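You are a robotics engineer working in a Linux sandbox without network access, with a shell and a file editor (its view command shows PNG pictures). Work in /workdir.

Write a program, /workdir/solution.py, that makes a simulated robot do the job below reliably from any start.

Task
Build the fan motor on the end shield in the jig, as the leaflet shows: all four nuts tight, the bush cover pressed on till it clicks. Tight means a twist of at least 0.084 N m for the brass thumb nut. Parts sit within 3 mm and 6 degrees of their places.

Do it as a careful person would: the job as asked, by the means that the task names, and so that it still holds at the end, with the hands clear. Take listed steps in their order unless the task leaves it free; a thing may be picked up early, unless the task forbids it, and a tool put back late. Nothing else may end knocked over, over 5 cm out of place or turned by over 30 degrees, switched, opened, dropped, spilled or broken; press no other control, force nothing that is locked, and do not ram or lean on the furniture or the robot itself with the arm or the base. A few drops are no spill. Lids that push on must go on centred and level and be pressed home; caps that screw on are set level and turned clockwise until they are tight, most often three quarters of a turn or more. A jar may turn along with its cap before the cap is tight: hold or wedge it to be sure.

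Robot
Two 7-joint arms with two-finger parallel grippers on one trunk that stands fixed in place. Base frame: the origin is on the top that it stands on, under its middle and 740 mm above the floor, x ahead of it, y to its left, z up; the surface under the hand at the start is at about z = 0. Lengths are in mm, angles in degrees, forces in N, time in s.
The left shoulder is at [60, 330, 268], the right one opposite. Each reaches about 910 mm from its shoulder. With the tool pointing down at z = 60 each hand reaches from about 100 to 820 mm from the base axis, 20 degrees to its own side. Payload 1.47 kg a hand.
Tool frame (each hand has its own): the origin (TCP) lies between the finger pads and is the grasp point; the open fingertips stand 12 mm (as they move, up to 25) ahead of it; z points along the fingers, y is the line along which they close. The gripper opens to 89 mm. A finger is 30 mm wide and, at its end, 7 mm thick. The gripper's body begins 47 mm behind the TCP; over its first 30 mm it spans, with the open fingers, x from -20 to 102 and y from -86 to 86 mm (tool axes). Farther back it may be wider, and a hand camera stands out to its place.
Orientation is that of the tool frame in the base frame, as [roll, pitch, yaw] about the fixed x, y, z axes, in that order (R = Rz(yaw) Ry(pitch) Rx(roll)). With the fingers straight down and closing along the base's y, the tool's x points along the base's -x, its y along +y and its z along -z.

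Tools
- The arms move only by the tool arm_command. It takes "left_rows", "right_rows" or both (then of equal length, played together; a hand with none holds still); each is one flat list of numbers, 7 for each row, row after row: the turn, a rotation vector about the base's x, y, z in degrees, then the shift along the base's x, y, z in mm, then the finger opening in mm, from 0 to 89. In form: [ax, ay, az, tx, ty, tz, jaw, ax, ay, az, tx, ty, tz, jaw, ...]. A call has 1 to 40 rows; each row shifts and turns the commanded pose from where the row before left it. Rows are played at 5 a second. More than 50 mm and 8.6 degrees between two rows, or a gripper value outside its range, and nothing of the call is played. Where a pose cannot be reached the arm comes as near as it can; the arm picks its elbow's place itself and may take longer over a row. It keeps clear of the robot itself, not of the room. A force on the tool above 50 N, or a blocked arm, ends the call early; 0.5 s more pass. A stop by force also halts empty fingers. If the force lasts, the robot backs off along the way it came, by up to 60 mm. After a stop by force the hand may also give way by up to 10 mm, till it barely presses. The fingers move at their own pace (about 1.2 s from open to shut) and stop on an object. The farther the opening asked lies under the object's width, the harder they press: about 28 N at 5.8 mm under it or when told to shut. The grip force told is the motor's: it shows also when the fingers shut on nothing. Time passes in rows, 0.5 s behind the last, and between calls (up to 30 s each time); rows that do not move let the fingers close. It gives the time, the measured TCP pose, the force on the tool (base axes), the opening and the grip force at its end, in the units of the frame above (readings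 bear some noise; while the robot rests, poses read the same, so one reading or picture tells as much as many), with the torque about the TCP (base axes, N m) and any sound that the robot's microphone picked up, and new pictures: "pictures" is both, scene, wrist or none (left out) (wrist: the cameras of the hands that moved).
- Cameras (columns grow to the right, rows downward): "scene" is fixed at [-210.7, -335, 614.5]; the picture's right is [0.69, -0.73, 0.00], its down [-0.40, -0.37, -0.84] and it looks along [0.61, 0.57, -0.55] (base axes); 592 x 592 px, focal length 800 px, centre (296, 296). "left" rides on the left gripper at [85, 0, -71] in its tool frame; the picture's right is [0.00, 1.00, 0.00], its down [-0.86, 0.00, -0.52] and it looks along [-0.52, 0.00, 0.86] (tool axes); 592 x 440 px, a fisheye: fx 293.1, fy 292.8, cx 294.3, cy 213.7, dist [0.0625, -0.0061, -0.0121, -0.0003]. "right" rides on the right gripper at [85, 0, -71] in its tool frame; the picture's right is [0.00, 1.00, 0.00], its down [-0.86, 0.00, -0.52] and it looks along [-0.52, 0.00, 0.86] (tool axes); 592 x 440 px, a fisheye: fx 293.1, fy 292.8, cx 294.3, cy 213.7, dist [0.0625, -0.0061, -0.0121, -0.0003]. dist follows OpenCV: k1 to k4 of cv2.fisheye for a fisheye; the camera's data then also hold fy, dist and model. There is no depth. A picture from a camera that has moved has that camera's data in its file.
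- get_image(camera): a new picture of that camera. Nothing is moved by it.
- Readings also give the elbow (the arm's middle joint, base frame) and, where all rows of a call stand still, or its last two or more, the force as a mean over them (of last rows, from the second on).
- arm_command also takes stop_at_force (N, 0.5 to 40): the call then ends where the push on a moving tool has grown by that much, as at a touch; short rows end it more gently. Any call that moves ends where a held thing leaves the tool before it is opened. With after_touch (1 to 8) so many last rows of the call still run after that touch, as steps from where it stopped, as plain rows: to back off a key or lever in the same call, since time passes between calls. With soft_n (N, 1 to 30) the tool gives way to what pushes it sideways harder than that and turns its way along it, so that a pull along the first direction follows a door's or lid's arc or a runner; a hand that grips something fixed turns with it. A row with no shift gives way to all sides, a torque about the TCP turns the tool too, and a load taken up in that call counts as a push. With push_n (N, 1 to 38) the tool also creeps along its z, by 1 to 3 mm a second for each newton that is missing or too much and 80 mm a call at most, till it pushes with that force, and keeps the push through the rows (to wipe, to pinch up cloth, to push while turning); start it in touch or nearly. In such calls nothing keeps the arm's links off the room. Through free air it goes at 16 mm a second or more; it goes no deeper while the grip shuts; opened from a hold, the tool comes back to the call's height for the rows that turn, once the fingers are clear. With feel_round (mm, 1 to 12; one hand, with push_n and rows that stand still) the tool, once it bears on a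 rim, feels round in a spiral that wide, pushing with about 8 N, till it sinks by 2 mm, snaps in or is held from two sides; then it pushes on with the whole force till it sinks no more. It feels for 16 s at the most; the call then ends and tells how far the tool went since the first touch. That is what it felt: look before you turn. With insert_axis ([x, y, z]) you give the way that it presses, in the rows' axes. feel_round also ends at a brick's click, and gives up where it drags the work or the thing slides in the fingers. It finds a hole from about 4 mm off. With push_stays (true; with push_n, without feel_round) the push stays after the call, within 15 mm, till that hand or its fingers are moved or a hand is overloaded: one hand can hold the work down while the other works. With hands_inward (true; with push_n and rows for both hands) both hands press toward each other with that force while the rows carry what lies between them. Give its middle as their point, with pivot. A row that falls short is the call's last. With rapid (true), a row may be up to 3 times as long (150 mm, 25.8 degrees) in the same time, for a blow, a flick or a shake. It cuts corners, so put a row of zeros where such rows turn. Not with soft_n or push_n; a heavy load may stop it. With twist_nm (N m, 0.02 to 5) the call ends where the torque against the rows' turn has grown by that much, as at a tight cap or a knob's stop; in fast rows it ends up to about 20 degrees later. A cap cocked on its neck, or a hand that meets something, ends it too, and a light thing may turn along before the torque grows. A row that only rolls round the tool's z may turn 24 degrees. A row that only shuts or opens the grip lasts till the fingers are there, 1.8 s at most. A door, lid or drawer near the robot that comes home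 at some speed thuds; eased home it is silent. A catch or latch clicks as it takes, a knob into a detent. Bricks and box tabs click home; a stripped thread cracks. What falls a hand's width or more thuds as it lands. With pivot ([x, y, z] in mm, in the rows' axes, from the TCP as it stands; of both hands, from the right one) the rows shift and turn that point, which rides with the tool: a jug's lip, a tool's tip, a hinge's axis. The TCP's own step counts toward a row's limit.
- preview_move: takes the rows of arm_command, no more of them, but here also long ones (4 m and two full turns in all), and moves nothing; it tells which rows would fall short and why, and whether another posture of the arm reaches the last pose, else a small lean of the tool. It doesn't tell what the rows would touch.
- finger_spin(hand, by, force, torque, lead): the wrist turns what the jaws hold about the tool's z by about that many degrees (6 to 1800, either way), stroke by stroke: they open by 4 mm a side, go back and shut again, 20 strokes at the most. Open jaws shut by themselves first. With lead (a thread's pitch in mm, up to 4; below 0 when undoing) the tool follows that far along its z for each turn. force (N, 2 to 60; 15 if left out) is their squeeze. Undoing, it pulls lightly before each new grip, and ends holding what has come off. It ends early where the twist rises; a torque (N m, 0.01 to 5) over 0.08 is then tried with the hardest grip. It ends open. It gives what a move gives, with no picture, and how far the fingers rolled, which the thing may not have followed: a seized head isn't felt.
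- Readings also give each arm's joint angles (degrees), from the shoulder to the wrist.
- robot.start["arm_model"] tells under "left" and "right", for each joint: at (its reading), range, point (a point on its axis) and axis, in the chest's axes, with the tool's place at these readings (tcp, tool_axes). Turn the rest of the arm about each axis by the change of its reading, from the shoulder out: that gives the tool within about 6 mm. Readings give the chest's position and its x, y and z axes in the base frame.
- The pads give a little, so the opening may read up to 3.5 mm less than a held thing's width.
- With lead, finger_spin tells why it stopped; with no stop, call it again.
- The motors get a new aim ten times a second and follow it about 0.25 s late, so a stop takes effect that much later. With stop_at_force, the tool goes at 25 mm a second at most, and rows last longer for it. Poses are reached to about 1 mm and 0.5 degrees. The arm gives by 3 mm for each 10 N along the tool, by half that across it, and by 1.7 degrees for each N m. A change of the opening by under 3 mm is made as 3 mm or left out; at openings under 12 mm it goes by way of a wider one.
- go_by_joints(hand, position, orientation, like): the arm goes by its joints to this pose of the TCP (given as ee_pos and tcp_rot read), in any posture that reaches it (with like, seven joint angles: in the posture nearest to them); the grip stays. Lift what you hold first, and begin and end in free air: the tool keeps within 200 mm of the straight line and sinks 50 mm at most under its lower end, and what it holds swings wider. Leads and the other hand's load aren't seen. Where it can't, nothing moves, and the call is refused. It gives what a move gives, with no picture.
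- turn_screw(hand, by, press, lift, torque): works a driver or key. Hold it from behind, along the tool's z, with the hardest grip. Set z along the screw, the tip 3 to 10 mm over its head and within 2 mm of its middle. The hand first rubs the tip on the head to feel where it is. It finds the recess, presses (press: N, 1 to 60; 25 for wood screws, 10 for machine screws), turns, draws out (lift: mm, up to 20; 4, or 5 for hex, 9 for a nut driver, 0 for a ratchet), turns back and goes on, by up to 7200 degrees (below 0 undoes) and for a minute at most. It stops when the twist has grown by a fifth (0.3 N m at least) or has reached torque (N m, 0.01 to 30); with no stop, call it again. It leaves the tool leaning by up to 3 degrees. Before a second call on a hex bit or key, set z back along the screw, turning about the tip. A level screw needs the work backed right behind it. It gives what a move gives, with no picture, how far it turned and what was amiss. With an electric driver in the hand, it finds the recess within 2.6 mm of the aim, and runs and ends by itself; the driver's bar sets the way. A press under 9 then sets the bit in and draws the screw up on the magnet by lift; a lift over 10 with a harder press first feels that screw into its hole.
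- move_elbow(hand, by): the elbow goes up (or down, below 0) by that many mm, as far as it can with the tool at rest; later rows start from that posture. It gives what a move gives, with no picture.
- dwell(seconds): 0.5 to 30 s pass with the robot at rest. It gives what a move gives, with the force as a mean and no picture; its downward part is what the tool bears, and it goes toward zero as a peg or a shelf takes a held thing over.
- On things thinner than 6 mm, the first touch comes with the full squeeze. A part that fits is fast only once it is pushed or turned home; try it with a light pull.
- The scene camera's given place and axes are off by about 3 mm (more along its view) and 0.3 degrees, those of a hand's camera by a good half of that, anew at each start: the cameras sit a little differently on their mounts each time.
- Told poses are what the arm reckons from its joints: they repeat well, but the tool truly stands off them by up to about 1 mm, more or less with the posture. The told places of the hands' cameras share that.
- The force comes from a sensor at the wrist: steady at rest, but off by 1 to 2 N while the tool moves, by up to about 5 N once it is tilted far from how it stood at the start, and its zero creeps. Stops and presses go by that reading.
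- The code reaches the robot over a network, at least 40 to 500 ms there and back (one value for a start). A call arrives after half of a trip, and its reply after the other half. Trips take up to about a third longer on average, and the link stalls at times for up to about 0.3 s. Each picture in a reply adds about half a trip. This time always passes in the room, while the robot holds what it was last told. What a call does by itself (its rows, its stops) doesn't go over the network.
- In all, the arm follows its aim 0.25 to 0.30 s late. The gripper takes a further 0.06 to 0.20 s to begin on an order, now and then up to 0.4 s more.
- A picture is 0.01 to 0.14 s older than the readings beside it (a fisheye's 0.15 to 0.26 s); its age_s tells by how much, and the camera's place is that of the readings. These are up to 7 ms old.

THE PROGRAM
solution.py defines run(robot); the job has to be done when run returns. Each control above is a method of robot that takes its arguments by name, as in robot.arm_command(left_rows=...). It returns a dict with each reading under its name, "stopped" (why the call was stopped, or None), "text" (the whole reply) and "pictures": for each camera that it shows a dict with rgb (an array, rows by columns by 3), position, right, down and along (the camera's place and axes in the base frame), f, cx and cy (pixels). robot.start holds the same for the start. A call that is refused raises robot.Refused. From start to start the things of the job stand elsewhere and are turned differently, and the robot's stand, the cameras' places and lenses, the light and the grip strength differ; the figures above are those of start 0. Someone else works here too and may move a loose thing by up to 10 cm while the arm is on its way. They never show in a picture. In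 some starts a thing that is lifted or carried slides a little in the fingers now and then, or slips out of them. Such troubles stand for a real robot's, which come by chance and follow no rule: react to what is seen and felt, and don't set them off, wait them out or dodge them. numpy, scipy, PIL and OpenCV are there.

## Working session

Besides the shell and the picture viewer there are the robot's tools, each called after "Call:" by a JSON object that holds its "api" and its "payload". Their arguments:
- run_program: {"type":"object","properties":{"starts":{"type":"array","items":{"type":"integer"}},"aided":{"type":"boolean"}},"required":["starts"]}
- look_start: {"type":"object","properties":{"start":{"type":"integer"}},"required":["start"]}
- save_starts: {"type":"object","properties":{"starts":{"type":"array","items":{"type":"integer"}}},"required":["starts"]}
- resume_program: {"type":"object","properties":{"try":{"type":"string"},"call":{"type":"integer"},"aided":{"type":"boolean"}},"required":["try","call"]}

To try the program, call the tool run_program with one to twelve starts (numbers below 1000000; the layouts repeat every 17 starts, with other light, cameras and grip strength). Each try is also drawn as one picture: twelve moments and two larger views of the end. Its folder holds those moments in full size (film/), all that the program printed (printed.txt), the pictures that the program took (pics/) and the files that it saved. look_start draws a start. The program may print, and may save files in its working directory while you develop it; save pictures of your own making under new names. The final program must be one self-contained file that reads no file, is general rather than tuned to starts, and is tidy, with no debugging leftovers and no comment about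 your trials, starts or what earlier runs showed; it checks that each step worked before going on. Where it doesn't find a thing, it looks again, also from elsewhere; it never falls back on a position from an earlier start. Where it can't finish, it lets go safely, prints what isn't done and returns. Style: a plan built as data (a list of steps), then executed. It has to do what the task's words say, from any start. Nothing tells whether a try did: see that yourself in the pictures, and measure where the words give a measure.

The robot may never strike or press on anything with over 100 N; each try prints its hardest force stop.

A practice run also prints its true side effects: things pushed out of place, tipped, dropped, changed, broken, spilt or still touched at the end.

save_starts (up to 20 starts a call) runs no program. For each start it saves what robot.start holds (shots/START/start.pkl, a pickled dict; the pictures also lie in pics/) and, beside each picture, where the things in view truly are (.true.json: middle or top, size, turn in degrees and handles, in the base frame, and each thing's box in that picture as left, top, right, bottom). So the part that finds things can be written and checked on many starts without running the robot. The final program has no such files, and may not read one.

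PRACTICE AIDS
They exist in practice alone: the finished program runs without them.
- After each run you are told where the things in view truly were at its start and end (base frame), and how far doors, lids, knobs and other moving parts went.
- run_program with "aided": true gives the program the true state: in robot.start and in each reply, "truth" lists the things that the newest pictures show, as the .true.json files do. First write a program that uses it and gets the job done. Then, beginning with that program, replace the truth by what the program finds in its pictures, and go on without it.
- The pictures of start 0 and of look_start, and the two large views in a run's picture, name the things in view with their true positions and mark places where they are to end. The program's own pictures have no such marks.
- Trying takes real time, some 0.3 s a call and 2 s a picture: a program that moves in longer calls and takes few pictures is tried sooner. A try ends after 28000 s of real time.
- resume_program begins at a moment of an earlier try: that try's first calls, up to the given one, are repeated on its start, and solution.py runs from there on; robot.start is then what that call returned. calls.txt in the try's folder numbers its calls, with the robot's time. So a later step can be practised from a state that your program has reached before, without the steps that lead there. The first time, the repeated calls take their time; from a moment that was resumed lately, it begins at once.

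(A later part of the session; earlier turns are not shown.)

View /workdir/dev/a.png

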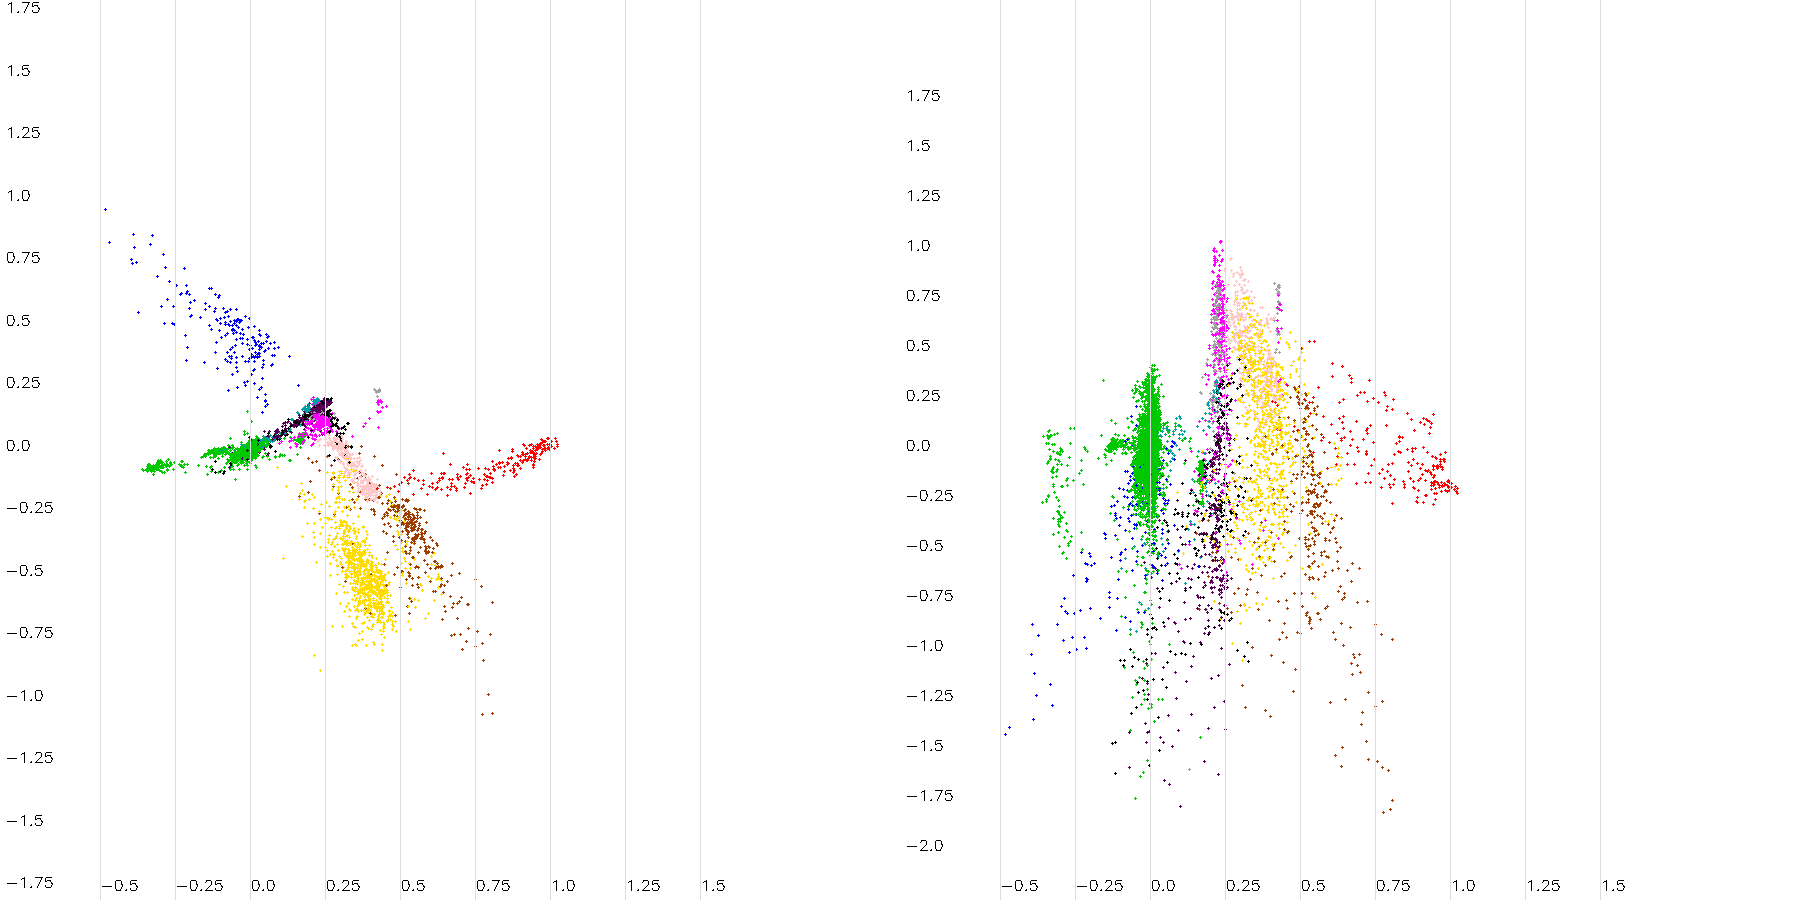

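```bash
cd /workdir && ls -la . src dev && cat src/a_geometry.py src/b_models.py
```

```text
.:
total 44
drwxr-xr-x  8 agent agent 4096 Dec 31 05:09 .
drwxr-xr-x 22 root  root  4096 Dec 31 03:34 ..
drwxr-xr-x  2 agent agent 4096 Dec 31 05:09 dev
drwxr-xr-x  2 agent agent 4096 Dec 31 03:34 pics
drwxr-xr-x 18 agent agent 4096 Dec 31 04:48 runs
drwxr-xr-x 19 agent agent 4096 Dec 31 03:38 shots
-rw-r--r--  1 agent agent 9507 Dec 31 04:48 solution.py
drwxr-xr-x  2 agent agent 4096 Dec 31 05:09 src
drwxr-xr-x  3 agent agent 4096 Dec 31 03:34 start0

dev:
total 17888
drwxr-xr-x 2 agent agent    4096 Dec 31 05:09 .
drwxr-xr-x 8 agent agent    4096 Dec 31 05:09 ..
-rw-r--r-- 1 agent agent  121977 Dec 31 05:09 a.png
-rw-r--r-- 1 agent agent 1183671 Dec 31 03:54 b.png
-rw-r--r-- 1 agent agent    1211 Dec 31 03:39 base.py
-rw-r--r-- 1 agent agent 1897382 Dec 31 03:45 c.png
-rw-r--r-- 1 agent agent     196 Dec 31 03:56 calL0.pkl
-rw-r--r-- 1 agent agent     576 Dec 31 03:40 e1.py
-rw-r--r-- 1 agent agent    2308 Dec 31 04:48 e10.py
-rw-r--r-- 1 agent agent    1585 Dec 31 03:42 e2.py
-rw-r--r-- 1 agent agent    1645 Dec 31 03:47 e3.py
-rw-r--r-- 1 agent agent    2035 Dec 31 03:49 e4.py
-rw-r--r-- 1 agent agent     822 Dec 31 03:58 e5.py
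-rw-r--r-- 1 agent agent    1083 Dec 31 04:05 e6.py
-rw-r--r-- 1 agent agent    1490 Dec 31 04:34 e7.py
-rw-r--r-- 1 agent agent    1234 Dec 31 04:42 e8.py
-rw-r--r-- 1 agent agent    2249 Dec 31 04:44 e9.py
-rw-r--r-- 1 agent agent    1813 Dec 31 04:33 kin.py
-rw-r--r-- 1 agent agent 2064620 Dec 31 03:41 leaf0.png
-rw-r--r-- 1 agent agent 1969186 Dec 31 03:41 leaf1.png
-rw-r--r-- 1 agent agent 1959079 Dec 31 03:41 leaf2.png
-rw-r--r-- 1 agent agent    1916 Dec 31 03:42 lib0.py
-rw-r--r-- 1 agent agent    3608 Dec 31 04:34 lib1.py
-rw-r--r-- 1 agent agent    1469 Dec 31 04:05 lib2.py
-rw-r--r-- 1 agent agent    1953 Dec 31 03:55 m1.py
-rw-r--r-- 1 agent agent    2204 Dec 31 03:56 m2.py
-rw-r--r-- 1 agent agent    2795 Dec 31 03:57 m3.py
-rw-r--r-- 1 agent agent    1138 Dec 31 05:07 m4.py
-rw-r--r-- 1 agent agent 3194517 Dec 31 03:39 sc0.png
-rw-r--r-- 1 agent agent 3199841 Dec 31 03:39 sc1.png
-rw-r--r-- 1 agent agent 2590803 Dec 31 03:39 sc2.png
-rwxr-xr-x 1 agent agent     340 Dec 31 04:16 show.sh
-rw-r--r-- 1 agent agent    2550 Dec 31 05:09 t_col.py
-rw-r--r-- 1 agent agent     932 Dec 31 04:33 truth.py
-rw-r--r-- 1 agent agent    6529 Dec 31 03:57 vis0.py
-rw-r--r-- 1 agent agent     480 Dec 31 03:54 viz.py
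-rw-r--r-- 1 agent agent    3025 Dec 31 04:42 x0.py

src:
total 20
drwxr-xr-x 2 agent agent 4096 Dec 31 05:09 .
drwxr-xr-x 8 agent agent 4096 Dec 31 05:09 ..
-rw-r--r-- 1 agent agent 5642 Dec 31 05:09 a_geometry.py
-rw-r--r-- 1 agent agent 3420 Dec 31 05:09 b_models.py
"""Builds the fan motor on the end shield in the jig, step by step as the leaflet shows.

Lengths are in mm, angles in degrees, forces in N. A pose is a 4 x 4 matrix. The hand cameras
find the jig and the parts by matching their models; touch tells whether a part has gone home.
"""
from dataclasses import dataclass, replace
from functools import lru_cache
from itertools import product

import cv2
import numpy as np
from numpy.linalg import inv, norm
from scipy.spatial.transform import Rotation, Slerp


class Trouble(Exception):
    """Something did not go as planned; the step may be tried again."""


# ---------------------------------------------------------------- poses and solids

def frame(shift=(0, 0, 0), turn=(0, 0, 0)):
    pose = np.eye(4)
    pose[:3, :3] = Rotation.from_rotvec(turn, degrees=True).as_matrix()
    pose[:3, 3] = shift
    return pose


def raised(pose, height):
    return frame((0, 0, height)) @ pose


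def apply(pose, points):
    return np.asarray(points, float) @ pose[:3, :3].T + pose[:3, 3]


def unit(vector):
    return vector / np.maximum(norm(vector, axis=-1, keepdims=True), 1e-9)


def wrap(angle, period=360):
    return (angle + period / 2) % period - period / 2


def bearing(vector):
    return np.degrees(np.arctan2(vector[1], vector[0]))


def heading(angle):
    return np.array([np.cos(np.radians(angle)), np.sin(np.radians(angle)), 0])


def apart(one, other):
    """The level distance between two poses."""
    return norm(one[:2, 3] - other[:2, 3])


def turn_between(one, other):
    return np.degrees(Rotation.from_matrix(one[:3, :3].T @ other[:3, :3]).magnitude())


def line(start, end):
    return np.linspace(start, end, int(np.clip(norm(np.subtract(end, start)) / 1.5, 2, 30)) + 1)


@dataclass(frozen=True)
class Round:
    """A cylinder along z, maybe with a bore. One without height is only a ring to look for."""
    radius: float
    low: float
    high: float
    x: float = 0
    y: float = 0
    bore: float = 0

    def at(self, angle, radius, height):
        return np.stack(np.broadcast_arrays(self.x + radius * np.cos(angle),
                                            self.y + radius * np.sin(angle), height), -1)

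    def edges(self, eye):
        rings = {(radius, height) for radius in (self.radius, self.bore) if radius
                 for height in (self.low, self.high)}
        edges = [self.at(np.linspace(0, 2 * np.pi, int(np.clip(4 * radius, 10, 60))), radius, height)
                 for radius, height in sorted(rings)]
        if self.high > self.low:
            way = eye[:2] - (self.x, self.y)
            spread = np.arccos(self.radius / max(norm(way), self.radius))
            for angle in np.arctan2(way[1], way[0]) + np.array([spread, -spread]):
                edges.append(line(self.at(angle, self.radius, self.low), self.at(angle, self.radius, self.high)))
        return edges

    def crossing(self, start, way, grow):
        """For which t the lines start + t * way enter and leave."""
        offset = start[..., :2] - (self.x, self.y)
        square = (way[..., :2] ** 2).sum(-1)
        middle = -(offset * way[..., :2]).sum(-1) / square
        half = np.sqrt(np.maximum(middle ** 2 - ((offset ** 2).sum(-1) - (self.radius + grow) ** 2) / square, 0))
        low, high = ((level - start[..., 2]) / way[..., 2] for level in (self.low - grow, self.high + grow))
        half = half * (self.high > self.low)
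        return np.maximum(middle - half, np.minimum(low, high)), np.minimum(middle + half, np.maximum(low, high))

    def distance(self, points):
        side = np.hypot(points[..., 0] - self.x, points[..., 1] - self.y) - self.radius
        end = np.maximum(self.low - points[..., 2], points[..., 2] - self.high)
        return np.hypot(np.maximum(side, 0), np.maximum(end, 0)) + np.minimum(np.maximum(side, end), 0)


@dataclass(frozen=True)
class Block:
    """A box, given by its range along each axis."""
    x: tuple
    y: tuple
    z: tuple

    def edges(self, eye):
        corners = list(product(self.x, self.y, self.z))
        return [line(a, b) for a, b in product(corners, corners) if a < b and np.not_equal(a, b).sum() == 1]

    def crossing(self, start, way, grow):
        low, high = np.transpose([self.x, self.y, self.z])
        near, far = (low - grow - start) / way, (high + grow - start) / way
        return np.minimum(near, far).max(-1), np.maximum(near, far).min(-1)

    def distance(self, points):
        low, high = np.transpose([self.x, self.y, self.z])
        beyond = np.maximum(low - points, points - high)
        return norm(np.maximum(beyond, 0), axis=-1) + np.minimum(beyond.max(-1), 0)


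@lru_cache(maxsize=None)
def wireframe(shape):
    return np.vstack([edge[::2] for solid in shape for edge in solid.edges(np.array([1e4, 0, 0]))])


@dataclass(eq=False)
class Body:
    """A tuple of solids at a pose."""
    shape: tuple
    pose: np.ndarray

    def moved(self, by):
        return replace(self, pose=by @ self.pose)

    def points(self):
        return apply(self.pose, wireframe(self.shape))

    def distance(self, points):
        local = apply(inv(self.pose), points)
        return np.min([solid.distance(local) for solid in self.shape], axis=0)

    def hides(self, points, eye, grow=-0.15):
        back = inv(self.pose)
        start = apply(back, points)
        way = apply(back, eye) - start
        way[abs(way) < 1e-6] = 1e-6
        hidden = np.zeros(start.shape[:-1], bool)
        for solid in self.shape:
            enter, leave = solid.crossing(start, way, grow)
            hidden |= (enter < leave) & (leave > 0) & (enter < 1)
        return hidden


# ---------------------------------------------------------------- the hand, the bench and the parts

CAMERA = frame((85, 0, -70.5), (0, -31.15, 0)) @ frame(turn=(0, 0, -90))
STUDS = ((-23, -23), (-23, 23), (23, 23), (23, -23))


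def reach_of_tips(width):
    """How far the fingertips stand ahead of the TCP."""
    return np.sqrt(55 ** 2 - (width / 2 - 9) ** 2) - 30.04


@lru_cache(maxsize=None)
def hand_shape(width):
    half, tip = width / 2, reach_of_tips(width)
    knuckle = max(60, half + 42)
    finger = [((-15, 15), (half, half + 7), (tip - 40, tip)),
              ((-9, 9), (half, half + 13), (tip - 55, tip - 9)),
              ((-8, 8), (half, half + 26), (tip - 62, tip - 36)),
              ((-8, 8), (half, knuckle), (-80, tip - 52))]
    return (*(Block(x, side, z) for x, y, z in finger for side in (y, (-y[1], -y[0]))),
            Block((-21, 21), (-52, 52), (-80, -47)), Block((-38, 38), (-52, 52), (-165, -80)),
            Block((-55, -30), (-18, 18), (-123, -80)), Block((38, 112), (-17, 17), (-125, -78)),
            Round(50, -290, -165))


JIG = (Block((-54.6, 74.6), (-69.6, 69.6), (0, 20)), Block((-41.7, 41.7), (-41.7, 41.7), (20, 28)),
       *(Round(3.5, 20, 20.5, x, y) for x in (-45, 65) for y in (-60, 60)))
REAR_SHIELD = (Block((35.3, 56.7), (-21.3, 21.3), (24, 34.5)), Round(11.4, 24, 29, bore=8.7),
               *(Round(5, 24, 40.7, x, y) for x, y in STUDS), *(Round(2, 40.7, 95, x, y) for x, y in STUDS))
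RACK = (Block((104, 136), (130, 306), (0, 8)), Round(5, 8, 25, 120, 165),
        Round(9, 8, 28, 120, 220), Round(9, 8, 28, 120, 275), Block((-2, 42), (238, 282), (0, 14)))
WALLS = (Block((435, 600), (-900, 900), (0, 900)), Block((-500, 600), (615, 800), (0, 900)),
         Block((150, 435), (-900, -650), (0, 130)))
BENCH_EDGE = -365


@dataclass(frozen=True, eq=False)
class Part:
    name: str
    shape: tuple            # standing the right way up, with the middle of its foot at the origin
    colour: str
    width: float            # between the fingers
    grip: float             # the height of the fingertips over its foot
    symmetry: int = 0       # the least turn that leaves it the same; 0 if it is round

    @property
    def height(self):
        return max(wireframe(self.shape)[:, 2])


CAPACITOR = Part("capacitor", (Block((-7.5, 7.5), (-18, 18), (0, 25.5)),), "dark", 15, 15, 180)
BUSH = Part("bush", (Round(8, 0, 13, bore=4.8),), "bronze", 16, 6.5)
FELT = Part("felt ring", (Round(13.5, 0, 6, bore=8.8),), "pale", 27, 0.5)
STATOR = Part("stator", (Block((-29, 29), (-29, 29), (8.5, 31.5)), Round(25.7, 0, 41, bore=17.5),
                         *(Round(2.65, 31.5, 31.5, x, y) for x, y in STUDS)), "copper", 58, 14, 90)
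ROTOR = Part("rotor", (Round(15.5, 12, 38), Round(4, 0, 99.5)), "grey", 8, 80)
SPACER = Part("spacer", (Round(7.5, 0, 12, bore=4.9),), "blue", 15, 4)
WASHER = Part("washer", (Round(10.5, 0, 3, bore=4.6),), "red", 21, -0.5)
FRONT_SHIELD = Part("front shield", (Block((-29, 29), (-29, 29), (17, 20.5)), Round(11.4, 20.5, 25, bore=8.9),
                                     *(Round(5, 0, 17, x, y) for x, y in STUDS),
                                     *(Round(2.8, 20.5, 20.5, x, y) for x, y in STUDS)), "grey", 58, 12, 90)
NUT = Part("nut", (Round(6.5, 0, 17),), "brass", 13, 7)
COVER = Part("cover", (Round(17, 0, 16.5, bore=4.9),), "dark", 34, 8)
COLLAR = Part("collar", (Round(9, 0, 16, bore=4.9),), "pale", 18, 8)
```

```bash
cd /workdir && cat dev/x0.py dev/e8.py dev/t_col.py dev/truth.py dev/viz.py dev/show.sh
```

```text
import numpy as np, cv2, pickle, time
from scipy.spatial.transform import Rotation
inv=np.linalg.inv
def frame(shift=(0,0,0),turn=(0,0,0)):
    T=np.eye(4); T[:3,:3]=Rotation.from_rotvec(turn,degrees=True).as_matrix(); T[:3,3]=shift; return T
def hand_pose(p,yaw,lean=0): return frame(p,(0,0,yaw))@frame(turn=(0,180+lean,0))
def wrap(a): return (a+180)%360-180
def apply(T,P): return np.asarray(P,float)@T[:3,:3].T+T[:3,3]
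LOG=open('log.txt','w'); P={}; T0=time.time()
def log(*a): print(*a,file=LOG,flush=True)
class Arm:
    def __init__(s,robot,hand):
        s.r=robot; s.h=hand; s.side=1 if hand=='left' else -1; s.base=np.array([60,330*s.side]); s.read(robot.start); s.aim=s.pose; s.jaw=88
    def read(s,o):
        s.o=o; s.pose=frame(o[s.h+'_ee_pos'],Rotation.from_euler('xyz',o[s.h+'_tcp_rot'],degrees=True).as_rotvec(degrees=True)); s.q=np.array(o[s.h+'_joint angles']); s.w=o[s.h+'_width']
    def az(s,p): return np.degrees(np.arctan2(p[1]-s.base[1],p[0]-s.base[0]))
    def polar(s,az,r,z,twist=0,lean=0):
        a=np.radians(az); return hand_pose((*(s.base+r*np.array([np.cos(a),np.sin(a)])),z),az+twist-180,lean)
    def stance(s,T):
        yaw=np.degrees(np.arctan2(-T[0,1],T[1,1])); az=s.az(T[:3,3])
        return np.array([az,np.hypot(*(T[:2,3]-s.base)),T[2,3],wrap(yaw-az+180),np.degrees(np.arctan2(T[2,0],-T[2,2]))])
    def swing(s,a,b): return [s.polar(*x) for x in np.linspace(a,b,40)]
    def rows(s,path,step=45,ang=8,start=None):
        path=[s.aim if start is None else start,*path]
        R=Rotation.from_matrix([T[:3,:3] for T in path]); p=np.array([T[:3,3] for T in path])
        from scipy.spatial.transform import Slerp
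        c=np.maximum(np.linalg.norm(np.diff(p,axis=0),axis=1)/step,np.degrees((R[1:]*R[:-1].inv()).magnitude())/ang)+1e-6
        t=np.r_[0,np.cumsum(c)]; u=np.linspace(0,t[-1],int(np.ceil(t[-1]))+1); R=Slerp(t,R)(u); p=np.array([np.interp(u,t,k) for k in p.T]).T
        return np.c_[(R[1:]*R[:-1].inv()).as_rotvec(degrees=True),np.diff(p,axis=0),np.full(len(u)-1,s.jaw)]
    def move(s,*path,step=45,still=0,q=False,**kw):
        rows=np.vstack([s.rows(path,step)]*bool(path)+[[0,0,0,0,0,0,s.jaw]]*still)
        while len(rows):
            o=s.r.arm_command(**{s.h+'_rows':rows[:40].ravel().tolist()},**(kw if len(rows)<=40 else {})); rows=rows[40:]; s.read(o)
        if path: s.aim=path[-1]
        e=s.pose[:3,3]-s.aim[:3,3]
        if not q: log(s.h[0],o['clock'],s.stance(s.aim).round(),e.round(1),s.q,o[s.h+'_elbow'],[l for l in o['text'].split('\n') if not l.startswith(('left_','right_','chest','clock','left joints','right joints','truth'))])
        if o['stopped'] or np.linalg.norm(e)>4: s.aim=s.pose
        return o
    def go(s,*st,**kw):
        a=s.stance(s.aim); a[3]+=360*round((s.side*s.q[6]-a[3])/360)
        return s.move(*s.swing(a,st),**kw)
    def keep(s,n,o):
        c=o['pictures'][s.h]; c['tool']=s.pose; c['w']=s.w; c['truth']=o.get('truth'); c['hand']=s.h
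        c['q']={h:o[h+'_joint angles'] for h in('left','right')}; P[n]=c
def run(robot):
    L,R=Arm(robot,'left'),Arm(robot,'right')
    w=[t for t in robot.start['truth'] if 'washer' in t['name']][0]; J=frame((*w['centre'][:2],0),(0,0,w['yaw']+90))@frame((-120,-165,0))
    def free(T): 
        q=apply(inv(J)@T,[[130,0,-80],[0,100,-60],[0,-100,-60]]); return q[:,0].max()<410 and q[:,1].max()<600
    for A in (R,L):
        a=A.stance(A.aim); A.go(a[0],a[1],max(a[2],330),A.side*A.q[6]+wrap(a[3]-A.side*A.q[6]),0,q=True)
        A.go(15 if A is R else -15,270,330,0,15,still=2)
    for A,azs in ((L,(-60,-15,35)),(R,(60,15,-25))):
        for az in azs:
            for r in (330,280,240):
                if free(A.polar(az,r,300,0,15)):
                    A.keep(f'{A.h[0]}{az}',A.go(az,r,300,0,15,still=2,pictures='wrist')); break
    P['J']=J; P['model']=robot.start['arm_model']
    L.go(-30,400,200,0,0)
    if int(w['centre'][1])%3==0:
        for k in range(8): L.move(frame((0,.3,0))@L.aim)
        for k in range(8): L.move(frame((0,-.3,0))@L.aim)
    else:
        T=L.aim
        for d in [(3,3,0),(3,3,0),(-3,-3,0),(-3,-3,0),(3,-3,3),(3,-3,3),(-3,3,3),(-3,3,3)]:
            L.move(frame(d)@T,q=True); L.move(T)
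    pickle.dump(P,open('P.pkl','wb')); log('real',time.time()-T0, T0%10000)
import sys,pickle,glob; sys.path.insert(0,'/workdir/dev')
for f in ('a_geometry','b_models'): exec(open(f'/workdir/src/{f}.py').read())
import vis0
NAMES={'bronze bush':BUSH,'wound stator':STATOR,'cage rotor':ROTOR,'blue spacer':SPACER,'front end shield':FRONT_SHIELD,'white shaft collar':COLLAR,'box capacitor':CAPACITOR,'brass thumb nut':NUT,'black bush cover':COVER,'felt oil ring':FELT,'red fibre washer':WASHER}
def true_pose(t):
    p=NAMES[t['name']]; h=t['size'][2]
    if t['tilt']>45: return frame(t['centre'],(0,0,t['yaw']))@frame(turn=(0,-90,0))@frame((0,0,-h/2))
    return frame((*t['centre'][:2],t['foot_top_z'][0]),(0,0,t['yaw']+(90 if p is CAPACITOR else 0)))
if __name__=='__main__':
    from truth import things
    im=np.full((900,1800,3),255,np.uint8); cols={BUSH:(0,60,160),STATOR:None,ROTOR:(160,160,0),SPACER:(255,0,0),FRONT_SHIELD:(160,160,160),COLLAR:(255,0,255),CAPACITOR:(0,0,0),NUT:(0,220,255),COVER:(90,0,90),FELT:(200,200,255),WASHER:(0,0,255)}
    def dot(f,c):
        for l,r,b in f:
            cv2.circle(im,(int(250+r*300),int(450-b*250)),1,c,-1); cv2.circle(im,(int(1150+r*300),int(450-l*200)),1,c,-1)
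    rng=np.random.default_rng(0)
    for s in range(17,23):
        P=pickle.load(open(f'/workdir/runs/010_start{s}/P.pkl','rb'))
        for n in ('l-60','r60','l-15'):
            v=vis0.View(P[n]); rgb=cv2.GaussianBlur(v.rgb.astype(np.float32),(0,0),.8); L=np.log(rgb+6)
            F=np.dstack([L.mean(-1),L[...,0]-L[...,1],L[...,2]-L[...,1]]); g=(F[...,1]<-.2)&(F[...,2]<-.08); g[300:]=0; m=np.median(F[g],0); F-=m
            if n=='r60': print(s,m.round(2),np.percentile(F[g],[1,99],axis=0).round(2).tolist())
            dot(F[g][rng.choice(g.sum(),300)],(0,200,0))
            for t in things(s):
                p=NAMES[t['name']]
                if not cols[p]: continue
                uv=v.project(Body(p.shape[:1],true_pose(t)).points())
                if uv.min()<5 or uv[:,0].max()>585 or uv[:,1].max()>250: continue
                k=np.zeros((440,592),np.uint8); cv2.fillConvexPoly(k,cv2.convexHull(np.round(uv).astype(np.int32)),1); k=cv2.erode(k,np.ones((5,5)))>0
                if k.sum(): dot(F[k][rng.choice(k.sum(),25)],cols[p])
    for x in np.arange(-.5,1.6,.25):
        for o in (250,1150): cv2.line(im,(int(o+x*300),0),(int(o+x*300),900),(220,220,220)); cv2.putText(im,str(x),(int(o+x*300),890),0,.5,0)
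    for y in np.arange(-2,2,.25): cv2.putText(im,str(y),(5,int(450-y*250)),0,.5,0); cv2.putText(im,str(y),(905,int(450-y*200)),0,.5,0)
    cv2.imwrite('/workdir/dev/a.png',im)
import json,glob,numpy as np
def things(s):
    T={}
    for f in glob.glob(f'/workdir/shots/{s%17}/pics/*.true.json'):
        for t in json.load(open(f))['things']: T[(t['name'],tuple(t['centre']))]=t
    return list(T.values())
def jig(s):
    w=[t for t in things(s) if 'washer' in t['name']][0]; a=np.radians(w['yaw']+90); c,sn=np.cos(a),np.sin(a)
    return np.array([w['centre'][0]-120*c+165*sn,w['centre'][1]-120*sn-165*c,w['yaw']+90])
if __name__=='__main__':
    for s in range(17):
        j=jig(s); print(s,j.round(),'dL %d dR %d'%(np.hypot(j[0]-60,j[1]-330),np.hypot(j[0]-60,j[1]+330)),len(things(s)),end=' | ')
        for t in things(s):
            p=t['centre']; dl,dr=np.hypot(p[0]-60,p[1]-330),np.hypot(p[0]-60,p[1]+330)
            if not(215<dl<700 or 215<dr<700) or min(dl,dr)<130 or (t['tilt'] and 'nut' not in t['name']): print(t['name'].split()[-1],p[:2],int(dl),int(dr),t['tilt'],end='; ')
        print()
import numpy as np, cv2
def sheet(items,fn,cols=3,crop=None,z=1):
    ims=[]
    for n,im in items:
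        im=im[...,::-1]
        if crop: im=im[crop[1]:crop[3],crop[0]:crop[2]]
        im=cv2.resize(im,None,fx=z,fy=z,interpolation=cv2.INTER_CUBIC).copy()
        cv2.putText(im,str(n),(5,18),0,.6,(0,255,255),2); ims.append(im)
    while len(ims)%cols: ims.append(np.zeros_like(ims[0]))
    cv2.imwrite(fn,np.vstack([np.hstack(ims[i:i+cols]) for i in range(0,len(ims),cols)]))
#!/bin/bash
f=$(ls -d /workdir/runs/*/ | tail -1)log.txt; [ -n "$1" ] && f=$(ls -d /workdir/runs/$1*/ | tail -1)log.txt
date; sed 's/"stopped in row \([0-9]*\) ([a-z]* hand): the force on the tool changed by as much as was asked; the commanded pose now lies on the row.s line, as far along as the tool got"/TOUCH\1/' $f | cut -c1-${2:-500}
```

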